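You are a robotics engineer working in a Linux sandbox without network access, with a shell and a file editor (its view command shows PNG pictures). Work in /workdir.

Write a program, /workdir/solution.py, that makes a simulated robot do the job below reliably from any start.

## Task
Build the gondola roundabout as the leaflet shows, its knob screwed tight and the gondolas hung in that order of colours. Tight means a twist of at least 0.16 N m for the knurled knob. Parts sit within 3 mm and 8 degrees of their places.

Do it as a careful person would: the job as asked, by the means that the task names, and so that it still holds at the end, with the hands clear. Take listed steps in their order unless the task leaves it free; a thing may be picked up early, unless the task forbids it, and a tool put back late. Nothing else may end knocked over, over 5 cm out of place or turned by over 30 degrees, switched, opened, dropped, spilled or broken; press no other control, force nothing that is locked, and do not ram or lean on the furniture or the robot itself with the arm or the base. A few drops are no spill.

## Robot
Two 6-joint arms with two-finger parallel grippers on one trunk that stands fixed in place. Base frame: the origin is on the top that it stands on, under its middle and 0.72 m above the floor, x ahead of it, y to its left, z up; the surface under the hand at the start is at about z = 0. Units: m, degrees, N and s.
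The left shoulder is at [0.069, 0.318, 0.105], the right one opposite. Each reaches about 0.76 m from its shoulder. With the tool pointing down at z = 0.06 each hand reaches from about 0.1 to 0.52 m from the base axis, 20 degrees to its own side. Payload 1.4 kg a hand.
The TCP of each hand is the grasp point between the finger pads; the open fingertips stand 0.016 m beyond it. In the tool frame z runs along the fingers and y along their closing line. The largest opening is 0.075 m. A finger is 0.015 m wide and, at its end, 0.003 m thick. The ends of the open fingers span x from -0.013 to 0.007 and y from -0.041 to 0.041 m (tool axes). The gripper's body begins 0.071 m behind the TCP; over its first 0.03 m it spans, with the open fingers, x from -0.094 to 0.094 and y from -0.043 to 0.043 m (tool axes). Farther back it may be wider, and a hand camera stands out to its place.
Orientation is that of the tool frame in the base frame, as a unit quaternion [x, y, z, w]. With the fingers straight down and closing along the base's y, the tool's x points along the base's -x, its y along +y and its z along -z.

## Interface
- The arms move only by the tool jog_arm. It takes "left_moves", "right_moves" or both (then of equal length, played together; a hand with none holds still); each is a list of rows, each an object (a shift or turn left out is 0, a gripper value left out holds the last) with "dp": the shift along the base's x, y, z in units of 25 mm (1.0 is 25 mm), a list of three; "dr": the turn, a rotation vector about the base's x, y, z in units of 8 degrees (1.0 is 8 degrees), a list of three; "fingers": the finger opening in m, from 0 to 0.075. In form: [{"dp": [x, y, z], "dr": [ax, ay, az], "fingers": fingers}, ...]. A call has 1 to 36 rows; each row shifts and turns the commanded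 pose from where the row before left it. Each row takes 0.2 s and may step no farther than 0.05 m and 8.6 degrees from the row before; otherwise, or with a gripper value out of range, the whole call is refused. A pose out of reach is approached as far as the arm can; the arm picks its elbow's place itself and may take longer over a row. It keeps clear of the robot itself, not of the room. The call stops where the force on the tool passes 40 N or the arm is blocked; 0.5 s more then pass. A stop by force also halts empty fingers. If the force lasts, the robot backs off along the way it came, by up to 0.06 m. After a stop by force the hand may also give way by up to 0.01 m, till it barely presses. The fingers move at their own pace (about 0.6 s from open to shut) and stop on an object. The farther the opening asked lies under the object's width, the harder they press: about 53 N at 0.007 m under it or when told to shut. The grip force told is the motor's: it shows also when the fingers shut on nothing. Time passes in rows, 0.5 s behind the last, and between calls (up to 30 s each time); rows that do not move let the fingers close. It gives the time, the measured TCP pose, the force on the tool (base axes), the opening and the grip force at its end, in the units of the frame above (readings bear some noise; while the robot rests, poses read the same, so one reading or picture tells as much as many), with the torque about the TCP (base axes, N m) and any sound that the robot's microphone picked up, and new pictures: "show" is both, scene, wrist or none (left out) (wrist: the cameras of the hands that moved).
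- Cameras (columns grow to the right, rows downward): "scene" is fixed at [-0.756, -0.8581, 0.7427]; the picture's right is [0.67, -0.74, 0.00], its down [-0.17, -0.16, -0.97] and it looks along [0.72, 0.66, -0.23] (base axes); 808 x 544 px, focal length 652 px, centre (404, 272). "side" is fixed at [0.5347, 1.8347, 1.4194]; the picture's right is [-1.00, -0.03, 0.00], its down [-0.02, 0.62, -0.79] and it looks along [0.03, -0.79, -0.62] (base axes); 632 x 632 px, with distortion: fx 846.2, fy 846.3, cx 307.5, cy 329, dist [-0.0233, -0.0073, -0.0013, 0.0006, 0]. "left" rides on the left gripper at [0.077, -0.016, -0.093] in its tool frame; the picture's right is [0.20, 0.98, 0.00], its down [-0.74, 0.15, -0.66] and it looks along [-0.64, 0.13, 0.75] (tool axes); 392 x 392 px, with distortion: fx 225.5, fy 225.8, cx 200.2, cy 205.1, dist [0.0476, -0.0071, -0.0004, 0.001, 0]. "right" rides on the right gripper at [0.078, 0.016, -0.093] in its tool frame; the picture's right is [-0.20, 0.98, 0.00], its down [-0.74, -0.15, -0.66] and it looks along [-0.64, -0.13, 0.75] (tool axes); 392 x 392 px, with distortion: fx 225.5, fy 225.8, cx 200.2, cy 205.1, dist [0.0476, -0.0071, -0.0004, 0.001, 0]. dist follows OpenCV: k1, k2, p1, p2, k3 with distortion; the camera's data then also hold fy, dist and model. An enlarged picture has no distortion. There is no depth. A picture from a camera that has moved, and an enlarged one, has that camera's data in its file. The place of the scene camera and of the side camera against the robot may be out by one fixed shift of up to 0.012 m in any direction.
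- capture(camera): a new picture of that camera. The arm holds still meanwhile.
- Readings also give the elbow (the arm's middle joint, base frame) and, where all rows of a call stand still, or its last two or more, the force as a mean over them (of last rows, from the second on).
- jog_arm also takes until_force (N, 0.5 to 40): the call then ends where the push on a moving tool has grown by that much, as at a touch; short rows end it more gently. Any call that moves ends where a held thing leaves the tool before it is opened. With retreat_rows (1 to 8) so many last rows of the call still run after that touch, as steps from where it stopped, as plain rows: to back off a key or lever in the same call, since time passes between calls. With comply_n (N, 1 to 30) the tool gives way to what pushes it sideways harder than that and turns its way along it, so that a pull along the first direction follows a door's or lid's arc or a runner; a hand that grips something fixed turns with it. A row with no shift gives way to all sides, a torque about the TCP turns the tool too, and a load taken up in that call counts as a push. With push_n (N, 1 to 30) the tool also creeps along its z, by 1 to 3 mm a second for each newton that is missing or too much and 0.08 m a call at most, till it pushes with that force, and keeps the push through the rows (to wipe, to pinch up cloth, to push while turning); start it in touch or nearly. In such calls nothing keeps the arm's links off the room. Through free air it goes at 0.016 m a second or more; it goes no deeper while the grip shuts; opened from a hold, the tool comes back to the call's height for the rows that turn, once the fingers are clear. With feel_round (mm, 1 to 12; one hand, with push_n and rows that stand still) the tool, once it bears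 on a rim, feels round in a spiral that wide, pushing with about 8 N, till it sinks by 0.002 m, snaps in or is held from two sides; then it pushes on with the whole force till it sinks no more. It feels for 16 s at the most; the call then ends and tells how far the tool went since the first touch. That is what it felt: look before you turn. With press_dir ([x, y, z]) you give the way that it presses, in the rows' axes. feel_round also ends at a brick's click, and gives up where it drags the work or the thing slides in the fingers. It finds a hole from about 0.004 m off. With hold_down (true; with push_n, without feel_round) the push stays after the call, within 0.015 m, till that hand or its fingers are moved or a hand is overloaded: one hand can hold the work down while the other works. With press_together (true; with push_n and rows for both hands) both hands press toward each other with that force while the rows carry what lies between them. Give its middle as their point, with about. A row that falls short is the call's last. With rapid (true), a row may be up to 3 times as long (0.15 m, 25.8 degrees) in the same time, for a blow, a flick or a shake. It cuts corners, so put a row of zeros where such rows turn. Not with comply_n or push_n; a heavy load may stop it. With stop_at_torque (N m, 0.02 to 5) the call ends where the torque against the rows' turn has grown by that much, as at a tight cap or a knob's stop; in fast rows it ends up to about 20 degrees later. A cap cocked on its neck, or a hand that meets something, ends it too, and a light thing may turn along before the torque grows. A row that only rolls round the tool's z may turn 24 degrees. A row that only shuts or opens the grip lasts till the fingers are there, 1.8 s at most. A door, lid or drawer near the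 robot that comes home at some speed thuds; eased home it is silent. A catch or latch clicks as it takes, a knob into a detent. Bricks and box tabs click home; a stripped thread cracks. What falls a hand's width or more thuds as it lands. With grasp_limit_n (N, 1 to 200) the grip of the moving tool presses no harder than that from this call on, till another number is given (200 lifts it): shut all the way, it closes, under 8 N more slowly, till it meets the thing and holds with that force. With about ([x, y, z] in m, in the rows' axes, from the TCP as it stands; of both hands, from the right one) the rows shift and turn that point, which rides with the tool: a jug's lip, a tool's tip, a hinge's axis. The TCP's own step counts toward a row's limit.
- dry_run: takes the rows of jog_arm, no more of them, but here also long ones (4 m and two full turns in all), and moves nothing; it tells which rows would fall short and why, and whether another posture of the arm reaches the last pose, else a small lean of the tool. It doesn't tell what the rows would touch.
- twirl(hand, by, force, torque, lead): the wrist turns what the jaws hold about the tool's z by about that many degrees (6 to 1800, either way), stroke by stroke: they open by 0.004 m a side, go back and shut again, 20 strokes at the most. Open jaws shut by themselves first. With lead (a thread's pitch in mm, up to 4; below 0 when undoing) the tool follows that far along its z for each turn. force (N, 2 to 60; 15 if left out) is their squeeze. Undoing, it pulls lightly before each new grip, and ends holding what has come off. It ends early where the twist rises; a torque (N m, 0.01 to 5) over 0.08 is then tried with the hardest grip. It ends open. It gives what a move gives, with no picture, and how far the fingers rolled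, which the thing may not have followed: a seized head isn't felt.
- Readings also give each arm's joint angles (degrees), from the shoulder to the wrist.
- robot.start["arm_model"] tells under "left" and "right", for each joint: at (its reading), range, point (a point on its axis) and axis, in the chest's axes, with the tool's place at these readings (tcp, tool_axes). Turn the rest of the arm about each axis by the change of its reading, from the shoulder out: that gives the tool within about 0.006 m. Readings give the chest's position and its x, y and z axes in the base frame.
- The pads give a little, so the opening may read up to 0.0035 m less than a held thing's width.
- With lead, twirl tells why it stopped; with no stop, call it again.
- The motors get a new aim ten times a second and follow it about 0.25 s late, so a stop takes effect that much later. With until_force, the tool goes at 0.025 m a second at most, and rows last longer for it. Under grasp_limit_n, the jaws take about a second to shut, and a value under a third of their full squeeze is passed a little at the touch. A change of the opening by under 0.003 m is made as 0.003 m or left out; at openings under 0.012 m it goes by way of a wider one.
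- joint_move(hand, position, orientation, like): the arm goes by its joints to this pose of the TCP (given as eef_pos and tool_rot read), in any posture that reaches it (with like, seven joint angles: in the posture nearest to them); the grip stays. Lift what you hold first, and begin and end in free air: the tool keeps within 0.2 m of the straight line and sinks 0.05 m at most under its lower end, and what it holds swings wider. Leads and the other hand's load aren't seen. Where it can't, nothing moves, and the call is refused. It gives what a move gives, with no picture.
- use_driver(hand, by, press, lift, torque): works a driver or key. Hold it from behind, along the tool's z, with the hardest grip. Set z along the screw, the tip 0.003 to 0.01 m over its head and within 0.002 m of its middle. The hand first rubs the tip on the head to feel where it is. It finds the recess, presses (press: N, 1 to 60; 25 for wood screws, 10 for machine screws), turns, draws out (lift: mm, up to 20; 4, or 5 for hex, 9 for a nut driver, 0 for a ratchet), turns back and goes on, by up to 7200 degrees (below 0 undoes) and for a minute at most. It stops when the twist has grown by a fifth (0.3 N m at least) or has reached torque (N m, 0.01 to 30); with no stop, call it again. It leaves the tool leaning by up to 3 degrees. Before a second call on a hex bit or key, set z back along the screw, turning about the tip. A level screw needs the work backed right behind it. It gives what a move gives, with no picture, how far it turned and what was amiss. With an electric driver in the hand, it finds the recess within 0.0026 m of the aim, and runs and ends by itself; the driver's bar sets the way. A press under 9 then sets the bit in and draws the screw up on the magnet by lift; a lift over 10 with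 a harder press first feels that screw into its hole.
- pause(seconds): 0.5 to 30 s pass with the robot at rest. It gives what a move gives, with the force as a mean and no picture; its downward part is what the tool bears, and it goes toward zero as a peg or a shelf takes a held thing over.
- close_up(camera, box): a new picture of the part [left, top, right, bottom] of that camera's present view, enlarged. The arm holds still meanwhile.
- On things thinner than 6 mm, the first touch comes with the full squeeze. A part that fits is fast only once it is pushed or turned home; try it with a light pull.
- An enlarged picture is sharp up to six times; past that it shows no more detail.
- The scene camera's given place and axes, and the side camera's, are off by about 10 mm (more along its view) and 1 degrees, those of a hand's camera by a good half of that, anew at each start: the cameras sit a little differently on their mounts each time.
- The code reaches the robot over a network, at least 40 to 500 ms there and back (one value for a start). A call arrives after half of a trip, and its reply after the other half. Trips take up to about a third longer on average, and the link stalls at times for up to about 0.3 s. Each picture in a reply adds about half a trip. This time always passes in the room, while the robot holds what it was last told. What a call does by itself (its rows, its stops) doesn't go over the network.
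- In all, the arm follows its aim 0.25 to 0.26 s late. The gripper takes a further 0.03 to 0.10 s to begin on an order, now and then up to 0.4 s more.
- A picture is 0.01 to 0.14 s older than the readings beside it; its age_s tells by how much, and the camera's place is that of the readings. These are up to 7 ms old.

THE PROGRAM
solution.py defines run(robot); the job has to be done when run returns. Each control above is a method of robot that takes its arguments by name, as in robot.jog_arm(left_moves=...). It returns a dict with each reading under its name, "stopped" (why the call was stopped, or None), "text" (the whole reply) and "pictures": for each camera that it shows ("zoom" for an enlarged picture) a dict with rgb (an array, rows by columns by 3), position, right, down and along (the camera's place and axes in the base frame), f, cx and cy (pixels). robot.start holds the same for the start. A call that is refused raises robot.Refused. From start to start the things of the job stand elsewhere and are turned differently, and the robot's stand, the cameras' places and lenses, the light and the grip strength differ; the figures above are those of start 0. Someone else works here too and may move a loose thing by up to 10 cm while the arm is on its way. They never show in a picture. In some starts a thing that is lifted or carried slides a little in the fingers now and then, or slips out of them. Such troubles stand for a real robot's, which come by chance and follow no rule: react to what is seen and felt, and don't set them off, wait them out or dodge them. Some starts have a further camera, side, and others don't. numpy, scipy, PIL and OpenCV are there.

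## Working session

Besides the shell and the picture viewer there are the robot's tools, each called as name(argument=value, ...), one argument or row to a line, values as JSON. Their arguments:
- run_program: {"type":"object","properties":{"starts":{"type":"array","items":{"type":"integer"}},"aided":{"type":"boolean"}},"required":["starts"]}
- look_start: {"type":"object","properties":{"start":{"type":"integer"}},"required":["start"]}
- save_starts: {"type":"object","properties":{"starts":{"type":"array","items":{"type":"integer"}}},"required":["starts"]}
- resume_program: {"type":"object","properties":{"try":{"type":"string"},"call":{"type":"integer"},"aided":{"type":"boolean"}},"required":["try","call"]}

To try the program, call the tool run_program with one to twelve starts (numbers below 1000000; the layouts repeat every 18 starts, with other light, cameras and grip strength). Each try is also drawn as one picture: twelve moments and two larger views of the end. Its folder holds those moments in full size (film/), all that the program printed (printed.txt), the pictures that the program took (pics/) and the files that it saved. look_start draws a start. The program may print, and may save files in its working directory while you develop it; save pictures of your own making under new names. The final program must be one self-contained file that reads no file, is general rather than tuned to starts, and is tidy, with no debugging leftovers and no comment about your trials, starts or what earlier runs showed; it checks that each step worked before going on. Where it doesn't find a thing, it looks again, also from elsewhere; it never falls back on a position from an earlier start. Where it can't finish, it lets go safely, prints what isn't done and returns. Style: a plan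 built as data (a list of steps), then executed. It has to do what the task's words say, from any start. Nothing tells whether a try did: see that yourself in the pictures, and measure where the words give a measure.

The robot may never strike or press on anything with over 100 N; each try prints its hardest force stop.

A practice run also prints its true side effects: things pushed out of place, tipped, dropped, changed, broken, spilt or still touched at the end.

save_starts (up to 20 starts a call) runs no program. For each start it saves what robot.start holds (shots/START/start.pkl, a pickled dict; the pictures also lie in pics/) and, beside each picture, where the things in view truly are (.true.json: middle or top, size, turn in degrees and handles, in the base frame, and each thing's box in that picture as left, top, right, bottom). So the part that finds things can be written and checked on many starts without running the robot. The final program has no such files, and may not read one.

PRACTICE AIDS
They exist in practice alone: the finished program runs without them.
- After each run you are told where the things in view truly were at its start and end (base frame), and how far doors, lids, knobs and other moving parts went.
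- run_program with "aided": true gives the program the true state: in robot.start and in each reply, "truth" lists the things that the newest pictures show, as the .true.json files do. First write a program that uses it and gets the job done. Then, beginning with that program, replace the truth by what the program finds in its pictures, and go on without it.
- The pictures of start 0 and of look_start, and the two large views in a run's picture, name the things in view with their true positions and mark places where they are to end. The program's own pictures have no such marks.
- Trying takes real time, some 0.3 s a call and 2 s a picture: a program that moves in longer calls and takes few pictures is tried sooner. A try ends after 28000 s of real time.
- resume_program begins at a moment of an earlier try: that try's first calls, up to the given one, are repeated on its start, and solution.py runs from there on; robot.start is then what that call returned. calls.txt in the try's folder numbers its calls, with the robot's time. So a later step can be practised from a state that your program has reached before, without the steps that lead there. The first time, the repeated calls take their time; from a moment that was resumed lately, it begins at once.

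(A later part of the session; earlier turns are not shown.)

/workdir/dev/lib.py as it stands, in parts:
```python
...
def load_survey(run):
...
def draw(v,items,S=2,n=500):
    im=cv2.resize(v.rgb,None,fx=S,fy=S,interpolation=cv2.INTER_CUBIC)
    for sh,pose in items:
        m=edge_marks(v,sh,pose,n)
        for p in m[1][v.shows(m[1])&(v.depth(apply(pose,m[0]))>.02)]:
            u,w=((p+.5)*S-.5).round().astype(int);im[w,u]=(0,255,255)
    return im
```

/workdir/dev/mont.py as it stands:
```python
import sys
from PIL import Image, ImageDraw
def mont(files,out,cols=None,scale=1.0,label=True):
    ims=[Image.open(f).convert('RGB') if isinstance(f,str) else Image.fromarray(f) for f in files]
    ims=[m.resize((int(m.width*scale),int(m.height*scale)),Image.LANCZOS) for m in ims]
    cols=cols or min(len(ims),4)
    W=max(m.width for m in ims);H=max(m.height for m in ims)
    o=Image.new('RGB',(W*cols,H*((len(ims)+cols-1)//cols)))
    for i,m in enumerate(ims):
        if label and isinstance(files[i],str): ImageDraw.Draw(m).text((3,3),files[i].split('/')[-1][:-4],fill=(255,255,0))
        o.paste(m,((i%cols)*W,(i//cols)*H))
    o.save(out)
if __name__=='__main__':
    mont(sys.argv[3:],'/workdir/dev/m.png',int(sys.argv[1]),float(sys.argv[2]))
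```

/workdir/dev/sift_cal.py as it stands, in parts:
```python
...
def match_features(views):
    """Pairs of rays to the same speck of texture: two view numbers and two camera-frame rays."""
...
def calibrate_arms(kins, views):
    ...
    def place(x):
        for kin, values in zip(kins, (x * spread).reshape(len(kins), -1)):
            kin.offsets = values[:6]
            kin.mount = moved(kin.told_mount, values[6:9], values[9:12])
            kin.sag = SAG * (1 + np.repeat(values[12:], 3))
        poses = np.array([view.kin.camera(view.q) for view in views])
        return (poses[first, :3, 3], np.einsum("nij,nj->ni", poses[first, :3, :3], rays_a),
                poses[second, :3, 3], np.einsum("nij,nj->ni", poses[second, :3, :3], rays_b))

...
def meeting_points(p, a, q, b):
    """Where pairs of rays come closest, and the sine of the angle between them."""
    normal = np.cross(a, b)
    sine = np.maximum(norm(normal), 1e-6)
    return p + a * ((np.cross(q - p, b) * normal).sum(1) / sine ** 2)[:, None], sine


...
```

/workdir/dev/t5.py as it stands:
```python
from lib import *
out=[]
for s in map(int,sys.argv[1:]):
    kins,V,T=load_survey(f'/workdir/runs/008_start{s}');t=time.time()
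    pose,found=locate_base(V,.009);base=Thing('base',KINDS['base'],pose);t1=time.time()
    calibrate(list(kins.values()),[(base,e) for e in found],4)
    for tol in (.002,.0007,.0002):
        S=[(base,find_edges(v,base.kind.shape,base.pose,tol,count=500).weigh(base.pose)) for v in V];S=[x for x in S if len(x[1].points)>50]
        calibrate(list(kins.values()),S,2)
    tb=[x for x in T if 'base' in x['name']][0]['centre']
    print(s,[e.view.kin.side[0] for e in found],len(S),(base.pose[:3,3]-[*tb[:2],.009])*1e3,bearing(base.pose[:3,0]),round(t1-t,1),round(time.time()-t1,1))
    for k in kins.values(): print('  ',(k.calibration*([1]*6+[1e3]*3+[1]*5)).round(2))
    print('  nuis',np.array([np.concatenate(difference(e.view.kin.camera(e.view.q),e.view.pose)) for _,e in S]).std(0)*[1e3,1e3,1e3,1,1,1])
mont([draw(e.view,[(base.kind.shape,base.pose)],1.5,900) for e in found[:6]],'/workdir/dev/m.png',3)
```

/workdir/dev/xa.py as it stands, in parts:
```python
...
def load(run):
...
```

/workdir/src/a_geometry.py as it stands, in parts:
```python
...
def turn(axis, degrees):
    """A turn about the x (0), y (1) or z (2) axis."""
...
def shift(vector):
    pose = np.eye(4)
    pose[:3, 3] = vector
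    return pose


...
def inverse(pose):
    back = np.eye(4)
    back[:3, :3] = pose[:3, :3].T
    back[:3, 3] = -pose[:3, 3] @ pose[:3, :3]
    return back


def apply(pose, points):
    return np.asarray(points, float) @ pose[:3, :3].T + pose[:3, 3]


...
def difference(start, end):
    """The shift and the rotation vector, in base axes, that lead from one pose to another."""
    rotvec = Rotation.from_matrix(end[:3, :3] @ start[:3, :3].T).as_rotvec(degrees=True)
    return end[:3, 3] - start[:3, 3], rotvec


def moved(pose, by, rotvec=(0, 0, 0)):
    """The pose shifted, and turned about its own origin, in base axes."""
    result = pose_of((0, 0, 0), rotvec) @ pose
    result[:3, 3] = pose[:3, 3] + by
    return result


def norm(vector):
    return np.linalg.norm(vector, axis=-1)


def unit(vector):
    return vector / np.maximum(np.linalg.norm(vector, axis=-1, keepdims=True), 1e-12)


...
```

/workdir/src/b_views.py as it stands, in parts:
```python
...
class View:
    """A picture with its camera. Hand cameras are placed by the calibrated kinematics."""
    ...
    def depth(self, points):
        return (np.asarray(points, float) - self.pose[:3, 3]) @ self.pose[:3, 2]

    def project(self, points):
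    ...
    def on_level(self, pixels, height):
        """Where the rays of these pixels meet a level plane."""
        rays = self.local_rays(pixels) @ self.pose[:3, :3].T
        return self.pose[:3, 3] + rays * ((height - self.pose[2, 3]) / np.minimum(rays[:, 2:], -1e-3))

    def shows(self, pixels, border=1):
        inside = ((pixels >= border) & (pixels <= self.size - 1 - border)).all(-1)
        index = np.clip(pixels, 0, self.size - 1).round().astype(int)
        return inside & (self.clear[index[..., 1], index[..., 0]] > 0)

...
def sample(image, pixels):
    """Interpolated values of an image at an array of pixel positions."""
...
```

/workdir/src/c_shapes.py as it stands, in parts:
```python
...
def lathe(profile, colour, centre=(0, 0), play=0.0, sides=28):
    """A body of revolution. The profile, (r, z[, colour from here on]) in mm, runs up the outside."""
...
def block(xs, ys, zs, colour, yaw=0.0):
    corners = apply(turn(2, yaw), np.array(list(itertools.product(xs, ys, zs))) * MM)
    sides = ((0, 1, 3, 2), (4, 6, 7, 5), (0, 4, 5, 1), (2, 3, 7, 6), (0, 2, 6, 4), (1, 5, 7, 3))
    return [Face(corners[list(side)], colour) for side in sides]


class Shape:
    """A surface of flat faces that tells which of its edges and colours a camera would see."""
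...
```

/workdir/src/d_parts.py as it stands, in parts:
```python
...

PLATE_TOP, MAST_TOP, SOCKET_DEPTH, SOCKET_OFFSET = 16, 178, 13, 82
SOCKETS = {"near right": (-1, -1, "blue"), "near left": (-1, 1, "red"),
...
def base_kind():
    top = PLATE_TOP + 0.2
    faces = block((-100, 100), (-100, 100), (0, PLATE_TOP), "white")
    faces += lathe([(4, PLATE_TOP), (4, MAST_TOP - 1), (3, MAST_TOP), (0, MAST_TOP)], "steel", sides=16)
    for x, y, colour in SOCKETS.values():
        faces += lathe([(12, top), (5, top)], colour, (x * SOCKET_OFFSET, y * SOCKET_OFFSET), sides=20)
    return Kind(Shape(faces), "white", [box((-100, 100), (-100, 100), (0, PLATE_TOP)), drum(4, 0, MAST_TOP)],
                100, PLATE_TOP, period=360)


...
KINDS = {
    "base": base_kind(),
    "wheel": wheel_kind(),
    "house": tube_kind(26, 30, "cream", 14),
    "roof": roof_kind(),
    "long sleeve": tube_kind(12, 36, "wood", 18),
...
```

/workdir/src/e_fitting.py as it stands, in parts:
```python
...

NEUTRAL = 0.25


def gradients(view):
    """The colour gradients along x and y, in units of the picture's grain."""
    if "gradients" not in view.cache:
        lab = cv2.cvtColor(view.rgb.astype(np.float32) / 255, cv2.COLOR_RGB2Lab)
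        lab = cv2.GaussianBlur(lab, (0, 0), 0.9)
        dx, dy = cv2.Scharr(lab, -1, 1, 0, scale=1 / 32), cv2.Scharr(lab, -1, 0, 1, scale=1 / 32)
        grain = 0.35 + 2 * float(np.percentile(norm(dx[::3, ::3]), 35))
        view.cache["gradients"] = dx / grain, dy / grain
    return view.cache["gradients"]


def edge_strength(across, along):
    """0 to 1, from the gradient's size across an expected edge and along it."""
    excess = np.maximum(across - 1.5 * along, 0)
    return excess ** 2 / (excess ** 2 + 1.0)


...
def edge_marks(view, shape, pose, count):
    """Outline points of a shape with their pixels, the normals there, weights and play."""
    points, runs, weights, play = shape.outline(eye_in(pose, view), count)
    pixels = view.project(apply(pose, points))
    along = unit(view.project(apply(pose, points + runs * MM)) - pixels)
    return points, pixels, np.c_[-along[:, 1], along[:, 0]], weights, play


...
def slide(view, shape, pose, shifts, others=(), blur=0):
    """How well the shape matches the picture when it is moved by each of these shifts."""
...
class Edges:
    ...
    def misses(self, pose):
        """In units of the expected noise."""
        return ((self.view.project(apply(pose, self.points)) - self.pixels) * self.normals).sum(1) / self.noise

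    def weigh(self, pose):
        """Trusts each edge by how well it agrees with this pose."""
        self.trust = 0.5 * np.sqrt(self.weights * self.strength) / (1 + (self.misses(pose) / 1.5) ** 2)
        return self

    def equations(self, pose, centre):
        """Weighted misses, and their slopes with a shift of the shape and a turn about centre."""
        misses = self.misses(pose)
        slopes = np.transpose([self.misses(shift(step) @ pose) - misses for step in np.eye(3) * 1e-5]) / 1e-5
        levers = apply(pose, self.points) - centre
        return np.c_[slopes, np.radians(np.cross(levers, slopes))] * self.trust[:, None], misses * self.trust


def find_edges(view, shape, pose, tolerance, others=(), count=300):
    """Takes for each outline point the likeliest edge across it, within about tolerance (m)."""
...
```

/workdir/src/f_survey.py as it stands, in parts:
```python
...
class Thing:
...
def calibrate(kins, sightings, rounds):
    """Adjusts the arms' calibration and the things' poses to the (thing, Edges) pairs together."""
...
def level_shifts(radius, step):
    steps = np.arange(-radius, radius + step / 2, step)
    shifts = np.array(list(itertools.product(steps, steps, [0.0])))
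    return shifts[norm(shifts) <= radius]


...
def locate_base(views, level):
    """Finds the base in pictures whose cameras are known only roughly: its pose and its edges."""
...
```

View /workdir/dev/m.png

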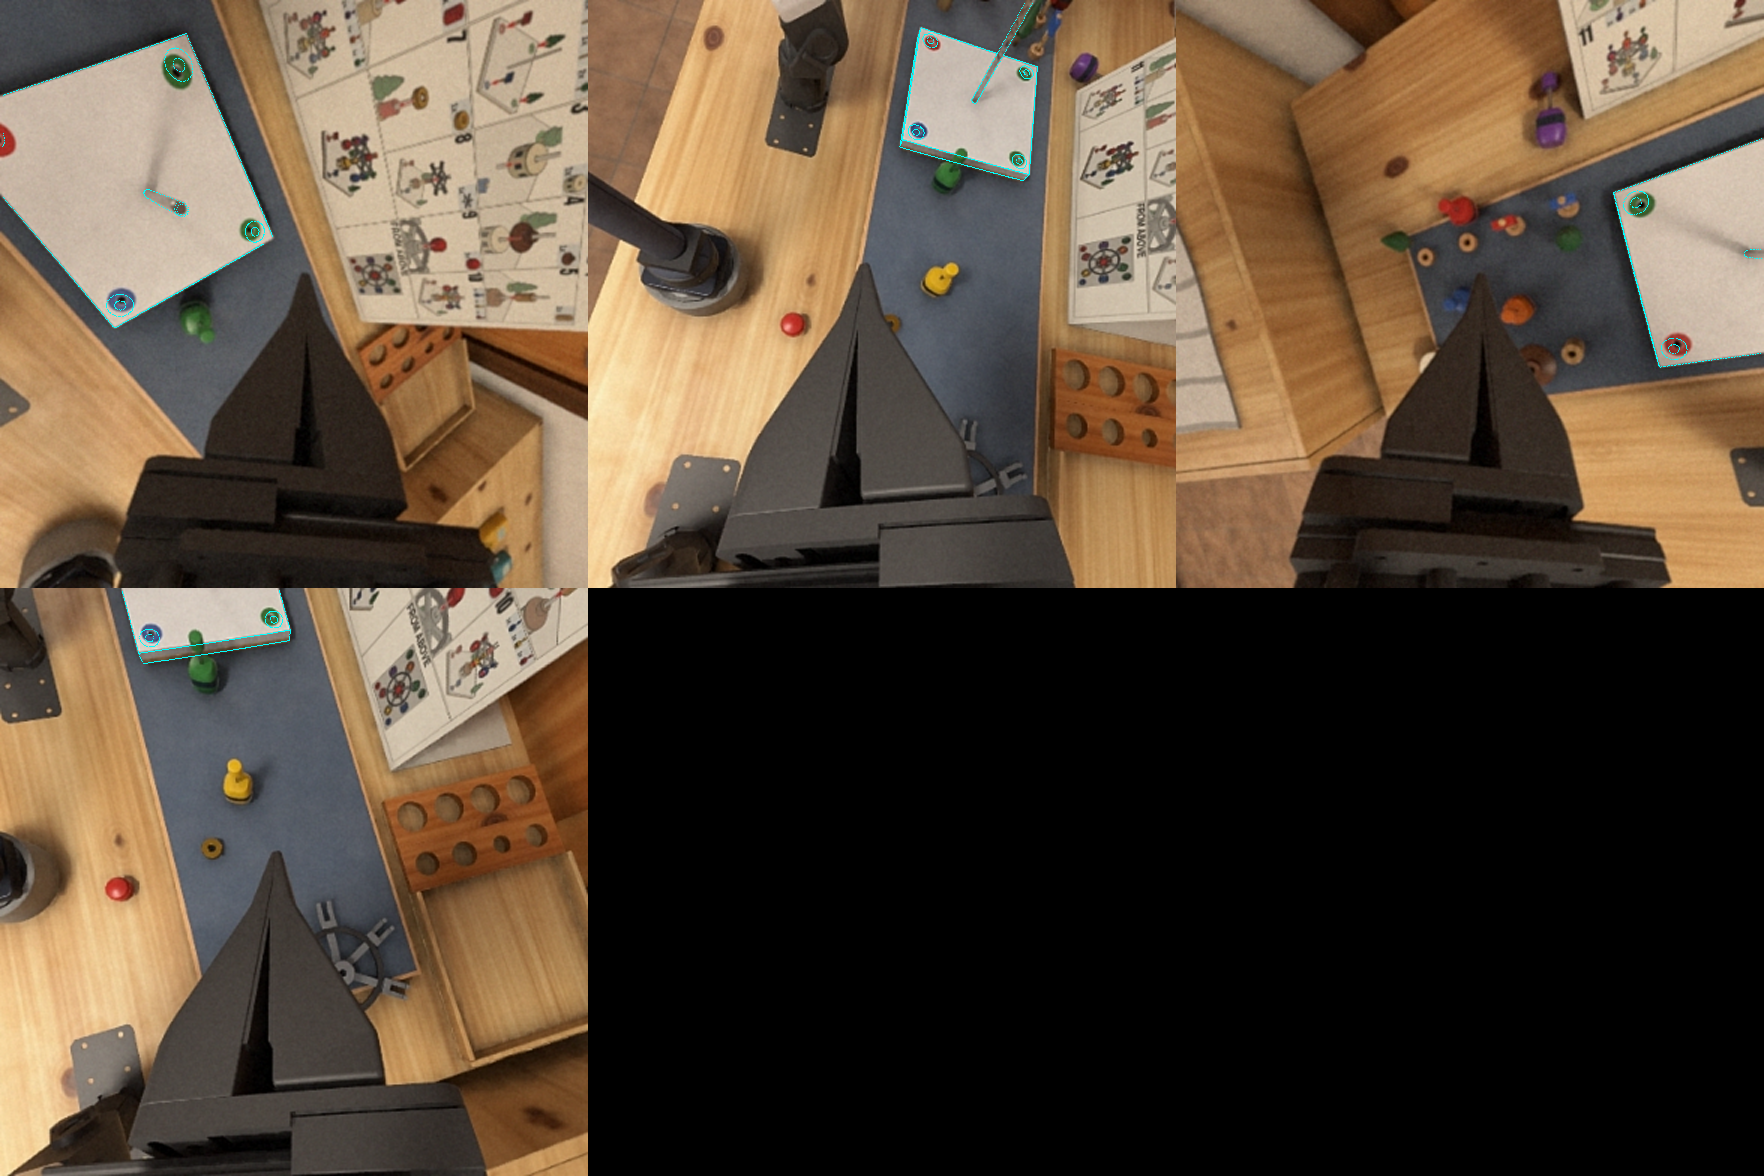

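```bash
cd /workdir && cat > dev/dimfit.py <<'E'
from lib import *
def dimfit(f,p0,items,spread,iters=6,count=600,tol0=.001,others=None):
    """items: list of [views, pose]; f(p)->Shape"""
    p0=np.array(p0,float);p=p0.copy();pri=[P for _,P in items];spread=np.array(spread,float);n=len(p)
    for it in range(iters):
        sh=f(p);C=sh.corners.reshape(-1,3);D=[(f(p+e*.05).corners.reshape(-1,3)-C)/.05 for e in np.eye(n)]
        H=np.eye(n)*.1;g=.1*(p-p0);keep=[];res=[]
        from scipy.spatial import cKDTree
        tr=cKDTree(C);IA=tr.query(sh.edges[:,0])[1];IB=tr.query(sh.edges[:,1])[1];run=sh.edges[:,1]-sh.edges[:,0]
        for k,(vs,P) in enumerate(items):
            A=[];b=[]
            for v in vs:
                e=find_edges(v,sh,P,max(.00015,tol0*.6**it),others[k] if others else (),count=count)
                if not len(e.points): continue
                e.weigh(P);X=e.points;J,m=e.equations(P,P[:3,3]);res.append((e.misses(P)*e.noise)[e.strength>.7])
                t=np.clip(((X[:,None]-sh.edges[:,0])*run).sum(2)/(run**2).sum(1),0,1);i=norm(X[:,None]-sh.edges[:,0]-t[...,None]*run).argmin(1);t=t[np.arange(len(i)),i][:,None]
                Jp=np.array([(((d[IA[i]]*(1-t)+d[IB[i]]*t)@P[:3,:3].T)*J[:,:3]).sum(1) for d in D]).T
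                A.append(np.c_[Jp,J]);b.append(m)
            if not A: keep.append(None);continue
            A=np.vstack(A);b=np.concatenate(b);M=A.T@A;r=A.T@b;M[n:,n:]+=np.diag(spread**-2);r[n:]+=np.concatenate(difference(pri[k],P))/spread**2
            Mi=np.linalg.inv(M[n:,n:]);H+=M[:n,:n]-M[:n,n:]@Mi@M[n:,:n];g+=r[:n]-M[:n,n:]@Mi@r[n:];keep.append((Mi,M[n:,:n],r[n:]))
        d=-np.linalg.solve(H,g);p+=d
        for item,kp in zip(items,keep):
            if kp: s=-kp[0]@(kp[2]+kp[1]@d);item[1]=moved(item[1],s[:3],s[3:])
    print('p',p.round(2).tolist(),'sd',np.sqrt(np.diag(np.linalg.inv(H))).round(2).tolist(),'res px',np.median(np.abs(np.concatenate(res))).round(2),len(items))
    return p
E
cat > dev/t6.py <<'E'
from dimfit import *
items=[]
for s in range(9):
    kins,V,T=load_survey(f'/workdir/runs/008_start{s}')
    pose,found=locate_base(V,.009);base=Thing('base',KINDS['base'],pose)
    calibrate(list(kins.values()),[(base,e) for e in found],4)
    for e in found:
        items.append([[e.view],fit([e.view],base.kind.shape,base.pose,(.02,.02,.02,3,3,3),tolerance=.003).pose]);e.view.cache={}
def f(p):
    top=p[0]+p[7]
    faces = block((-100, 100), (-p[8], p[8]), (0, p[0]), "white")
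    faces += lathe([(p[6], p[0]), (p[6], p[1] - 1), (3, p[1]), (0, p[1])], "steel", sides=16)
    for x, y, colour in SOCKETS.values():
        faces += lathe([(p[4], top), (p[5], top)], colour, (x * p[2], y * p[3]), sides=20)
    return Shape(faces)
p=dimfit(f,[16,178,82,82,12,5,4,.2,100],items,(.02,.02,.02,3,3,3),count=900,tol0=.002,iters=8)
mont([draw(v[0],[(f(p),P)],1.5,900) for v,P in items[::9][:6]],'/workdir/dev/m.png',3)
E
python3 dev/t6.py
```

```text
p [11.87, 171.29, 79.03, 78.8, 11.31, 10.72, 3.78, 0.17, 99.68] sd [0.15, 0.53, 0.07, 0.07, 0.05, 0.07, 0.03, 0.09, 0.05] res px 0.19 51
```

```bash
cd /workdir && python3 - <<'E'
s=open('/workdir/src/e_fitting.py').read()
a=s.index('def gradients(');b=s.index('def edge_strength')
s=s[:a]+'''def gradients(view):
    """The gradients of lightness and tint along x and y, in units of the picture's grain."""
    if "gradients" not in view.cache:
        light = cv2.GaussianBlur((view.rgb.astype(np.float32) / 255) ** 2.2, (0, 0), 0.9)
        gain = (cv2.dilate(light, np.ones((7, 7))) + 0.01) ** -0.55
        dx, dy = (cv2.transform(cv2.Scharr(light, -1, *order, scale=1 / 32) * gain, OPPONENTS)
                  for order in ((1, 0), (0, 1)))
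        grain = 0.35 + 2 * float(np.percentile(norm(dx[::3, ::3]), 35))
        view.cache["gradients"] = dx / grain, dy / grain
    return view.cache["gradients"]


'''+s[b:]
s=s.replace("NEUTRAL = 0.25\n","NEUTRAL = 0.25\nOPPONENTS = np.array([(16, 34, 6), (40, -60, 20), (20, 40, -60)], np.float32)\n")
open('/workdir/src/e_fitting.py','w').write(s)
E
sed -i 's/16, 178, 13, 82/16, 178, 13, 80/' src/d_parts.py; sed -i 's/16,178,82,82,12,5,4/16,178,80,80,12,4.6,4/; s/tol0=.002/tol0=.0007/' dev/t6.py; python3 dev/t6.py
```

```text
p [12.03, 170.34, 78.17, 78.0, 12.79, 3.52, 3.9, 0.24, 99.85] sd [0.17, 0.46, 0.04, 0.05, 0.02, 0.06, 0.03, 0.08, 0.04] res px 0.12 51
```

```bash
cd /workdir && sed -i 's/16, 178, 13, 80/20, 178, 12, 78/; s/lathe(\[(12, top), (5, top)\]/lathe([(13, top), (5, top)]/' src/d_parts.py; sed -i 's/16,178,80,80,12,4.6,4/20,178,78,78,13,4.6,4/' dev/t6.py; cat >> dev/t6.py <<'E'
kins,V,T=load_survey(f'/workdir/runs/008_start0');pose,found=locate_base(V,.009);base=Thing('base',KINDS['base'],pose);calibrate(list(kins.values()),[(base,e) for e in found],4)
d=pickle.load(open(f'/workdir/runs/009_start0/hole.pkl','rb'));v=View(d['pic'],kins['left']);sh=level_shifts(.03,.0005)
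P=shift(sh[slide(v,base.kind.shape,base.pose,sh,blur=4).argmax()])@base.pose
P=shift(v.on_level([[193,207]],.029)[0]-apply(base.pose,[.078,-.078,.02]))@base.pose
g=lambda p:Shape(block((40,100),(-100,-40),(19,20),'w')+lathe([(p[0],20.2),(p[1],20.2)],'g',(78,-78))+lathe([(p[2],20),(p[2],20-p[3]),(0,20-p[3])],'w',(78,-78)))
it=[[[v],P]];p=dimfit(g,[13,5.2,4.6,12],it,(.02,.02,.02,.5,.5,3),count=900,tol0=.0005)
z=[x for x in V if x.kin.side=='right'][4];u=z.project(apply(base.pose,[.06,-.1,.01])).astype(int)
mont([draw(v,[(g(p),it[0][1])],2,900),cv2.resize(z.rgb[max(0,u[1]-30):u[1]+30,u[0]-30:u[0]+30],None,fx=12,fy=12,interpolation=cv2.INTER_CUBIC)],'/workdir/dev/m.png',2)
E
python3 dev/t6.py
```

```text
p [13.03, 169.84, 78.1, 77.96, 12.79, 3.56, 3.88, 0.53, 99.97] sd [0.15, 0.36, 0.04, 0.04, 0.02, 0.05, 0.03, 0.07, 0.04] res px 0.1 51
p [13.03, 5.28, 4.58, 12.0] sd [0.03, 0.03, 0.05, 3.16] res px 0.11 1
```

View /workdir/dev/m.png

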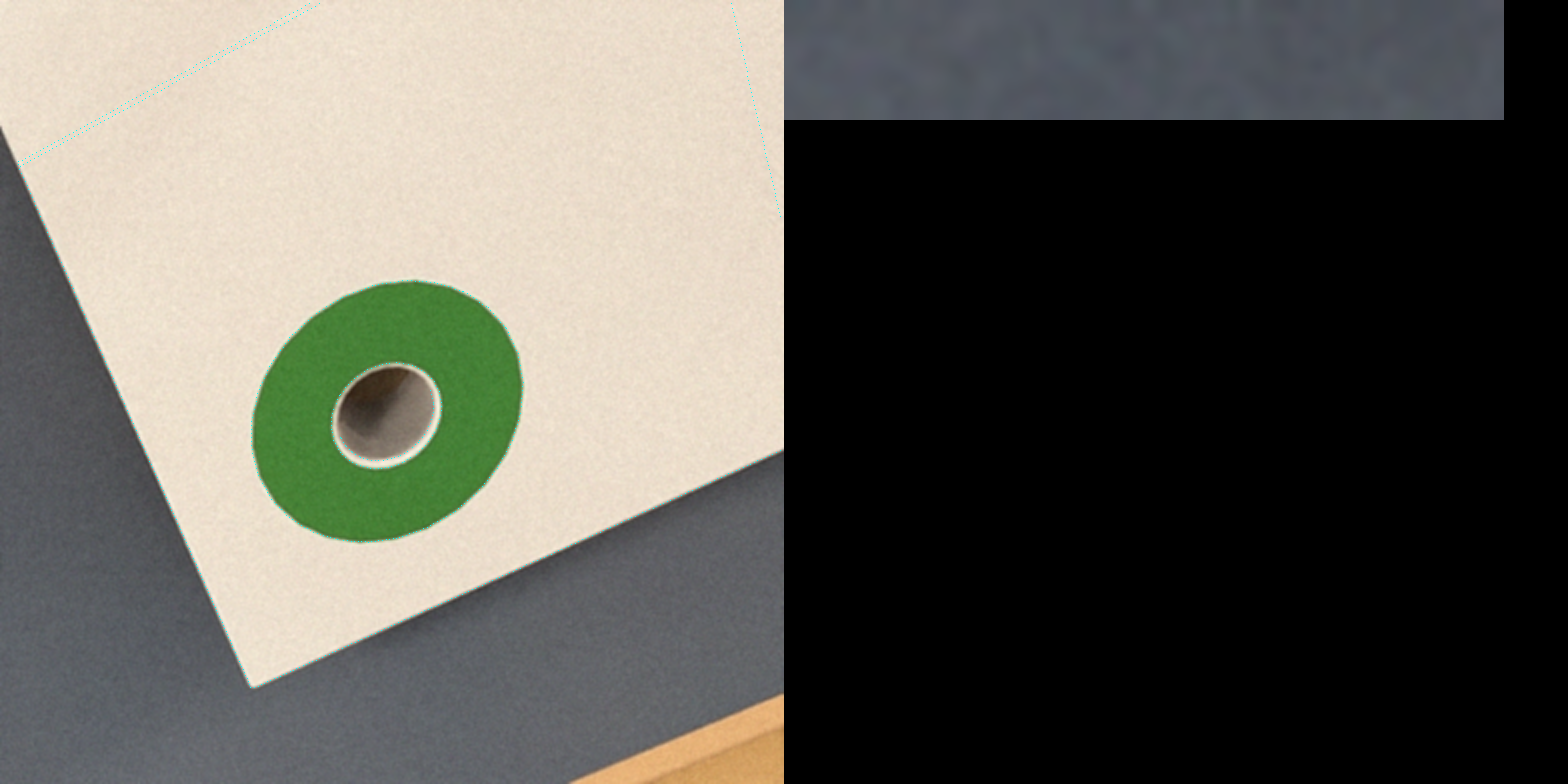

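```bash
cd /workdir && cat >> dev/lib.py <<'E'
def basecal(s):
    kins,V,T=load_survey(f'/workdir/runs/008_start{s}')
    pose,found=locate_base(V,.009);base=Thing('base',KINDS['base'],pose)
    calibrate(list(kins.values()),[(base,e) for e in found],4)
    for tol in (.003,.001,.0002):
        S=[(base,find_edges(v,base.kind.shape,base.pose,tol,count=500).weigh(base.pose)) for v in V];S=[x for x in S if len(x[1].points)>50]
        calibrate(list(kins.values()),S,2)
    return kins,V,T,base
def ortho(V,frame,z=0,xr=(-.35,.45),yr=(-.85,.7),res=.001):
    G=np.stack(np.meshgrid(np.arange(xr[1],xr[0],-res),np.arange(yr[1],yr[0],-res),z,indexing='ij'),-1)[:,:,0];X=apply(frame,G)
    best=np.zeros(X.shape[:2]);im=np.zeros(X.shape,np.uint8)
    for v in V:
        p=v.project(X);r=X-v.pose[:3,3];w=v.shows(p)*(v.depth(X)>.6*norm(r))*(-unit(r)[...,2]);m=w>best;im[m]=sample(v.rgb,p)[m];best=np.maximum(best,w)
    for x in np.arange(-.3,.45,.1):
        u=int(round((xr[1]-x)/res));im[u,::4]=255;cv2.putText(im,'%.1f'%x,(0,u),0,.4,(255,255,0))
    for y in np.arange(-.8,.7,.1):
        u=int(round((yr[1]-y)/res));im[::4,u]=255;cv2.putText(im,'%.1f'%y,(u,10),0,.4,(255,255,0))
    return im
E
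python3 dev/t5.py 0 1 2 3 4 5 6 7 8 | grep -v '^   '; python3 - <<'E'
import sys; sys.path.insert(0,'/workdir/dev')
from lib import *
o=[]
for s in (0,8):
    kins,V,T,base=basecal(s);o.append(ortho(V,base.pose))
mont(o,'/workdir/dev/m.png',1)
E
```

```text
0 ['l', 'r', 'l'] 10 [ 2.95  -9.069 -0.031] -1.4836584646967403 3.1 0.6
  nuis [0.441 0.536 0.181 0.208 0.153 0.047]
1 ['l', 'l', 'l', 'r', 'r', 'r'] 9 [-0.144  4.044  0.042] 0.9310466665849687 2.5 0.4
  nuis [0.139 0.35  0.279 0.16  0.076 0.093]
2 ['l', 'l', 'r', 'r', 'r', 'r', 'r'] 12 [ 1.102  4.859 -0.129] 0.768585625293449 2.7 0.5
  nuis [0.362 0.89  0.312 0.32  0.136 0.09 ]
3 ['l', 'l', 'r', 'r', 'r', 'l'] 9 [  6.918 -16.763  -0.018] -4.057088633768159 2.5 0.4
  nuis [0.572 0.556 0.365 0.216 0.214 0.093]
4 ['l', 'l', 'r', 'r', 'r', 'r'] 11 [ 19.769 -20.293   0.042] -1.785137473760432 2.4 0.4
  nuis [0.971 0.588 0.4   0.204 0.289 0.171]
5 ['l', 'l', 'l', 'r'] 9 [11.699 -8.927 -0.092] -2.3680888155716358 2.3 0.4
  nuis [1.173 0.563 0.574 0.261 0.468 0.21 ]
6 ['l', 'l', 'r', 'r', 'r', 'r'] 11 [-3.836  4.875  0.132] -0.6997179818485585 2.3 0.4
  nuis [0.645 0.645 0.362 0.21  0.287 0.127]
7 ['l', 'l', 'r', 'r', 'r', 'r', 'r'] 12 [-19.346   5.353   0.089] 0.8082533668870906 1.6 0.4
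  nuis [1.225 0.834 0.695 0.32  0.344 0.173]
8 ['l', 'l', 'r', 'r', 'r', 'l'] 12 [ 1.265  6.791 -0.061] 0.8698425305386921 1.8 0.6
  nuis [0.398 0.28  0.218 0.075 0.108 0.089]
```

View /workdir/dev/m.png

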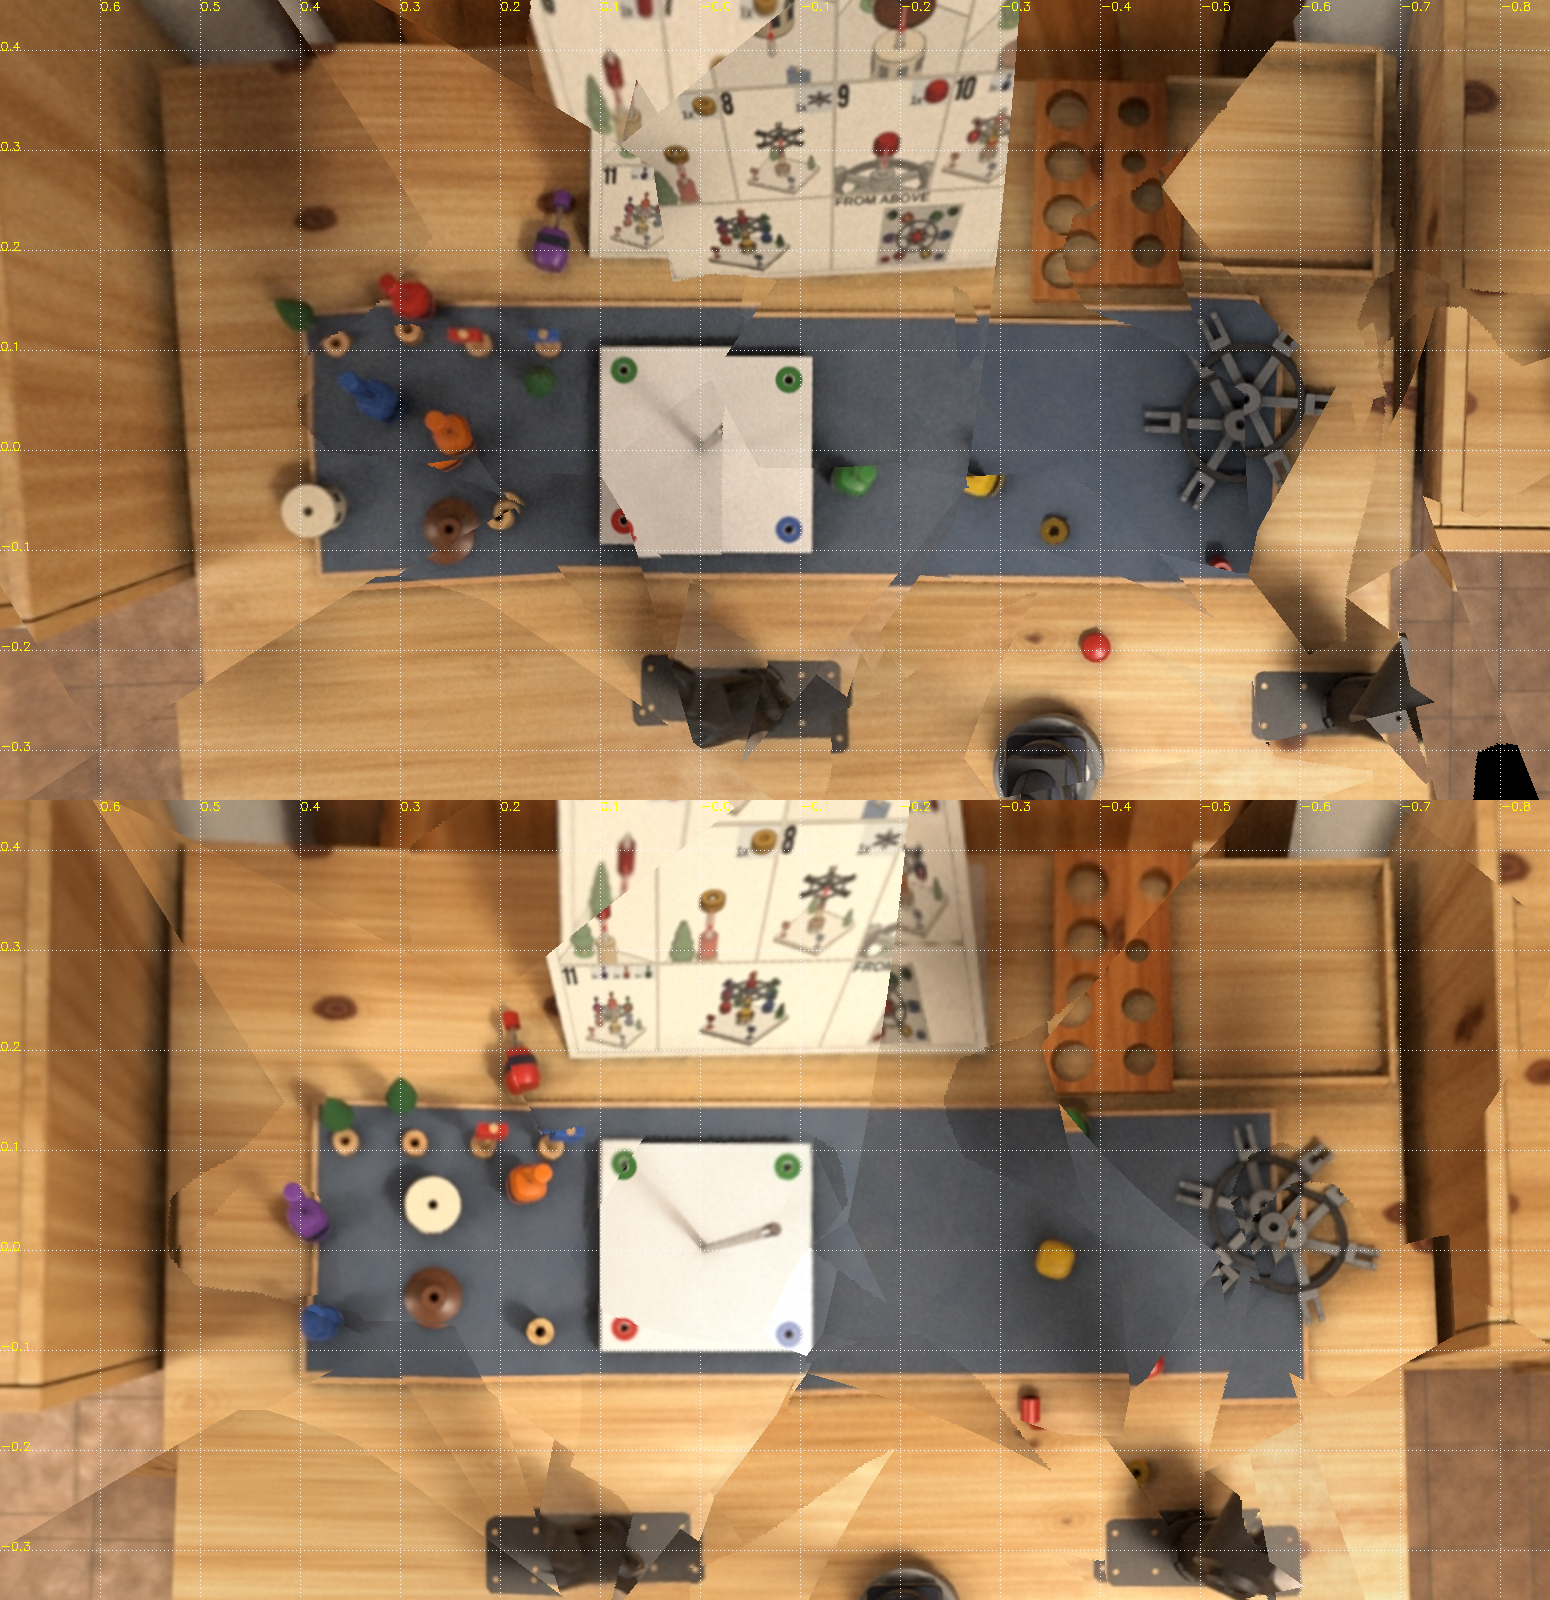

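```bash
cd /workdir && df -h . | tail -1; python3 - <<'E'
import sys; sys.path.insert(0,'/workdir/dev')
from lib import *
exec(open('dev/sift_cal.py').read())
kins,V,T,base=basecal(8)
i,j,a,b=match_features(V);P=np.array([v.pose for v in V])
A=(P[i,:3,3],np.einsum('nij,nj->ni',P[i,:3,:3],a),P[j,:3,3],np.einsum('nij,nj->ni',P[j,:3,:3],b))
X,ang=meeting_points(*A);X=apply(inverse(base.pose),X[ang>.2])+[0,0,.009]
L=X[(X[:,0]>.19)&(X[:,0]<.45)&(X[:,1]>-.3)&(X[:,1]<.15)&(X[:,2]>0)]
r=least_squares(lambda p:L[:,0]-p[0]-p[1]*L[:,2],[.2,.6],loss='cauchy',f_scale=.003);print(len(L),r.x,np.degrees(np.arctan(r.x[1])),np.percentile(L[:,2],[95,99]))
F=[(Shape(block((0,2),(-285,135),(0,297),'w')),base.pose@shift((r.x[0],0,-.009))@turn(1,np.degrees(np.arctan(r.x[1]))))]
for e in (((-110,400),(540,900),(0,200)),((160,380),(-465,-340),(0,45)),((165,380),(-690,-470),(0,40)),((-110,400),(-1100,-720),(0,150)),((-125,140),(-570,390),(0,9))):
    F.append((Shape(block(*e,'w')),base.pose@shift((0,0,-.009))))
def dr(v):
    im=cv2.resize(v.rgb,None,fx=1.2,fy=1.2)
    for sh,p in F:
        m=edge_marks(v,sh,p,600)
        for u in m[1][v.shows(m[1])&(v.depth(apply(p,m[0]))>.05)]: cv2.circle(im,tuple((u*1.2).astype(int).tolist()),1,(0,255,255),-1)
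    return im
mont([dr(V[k]) for k in (0,3,4,9,10,13,15,21)],'/workdir/dev/m.png',4)
E
```

```text
/dev/vda        252G  2.1G   80G   3% /
3762 [0.208 0.543] 28.492371929961145 [0.158 0.195]
```

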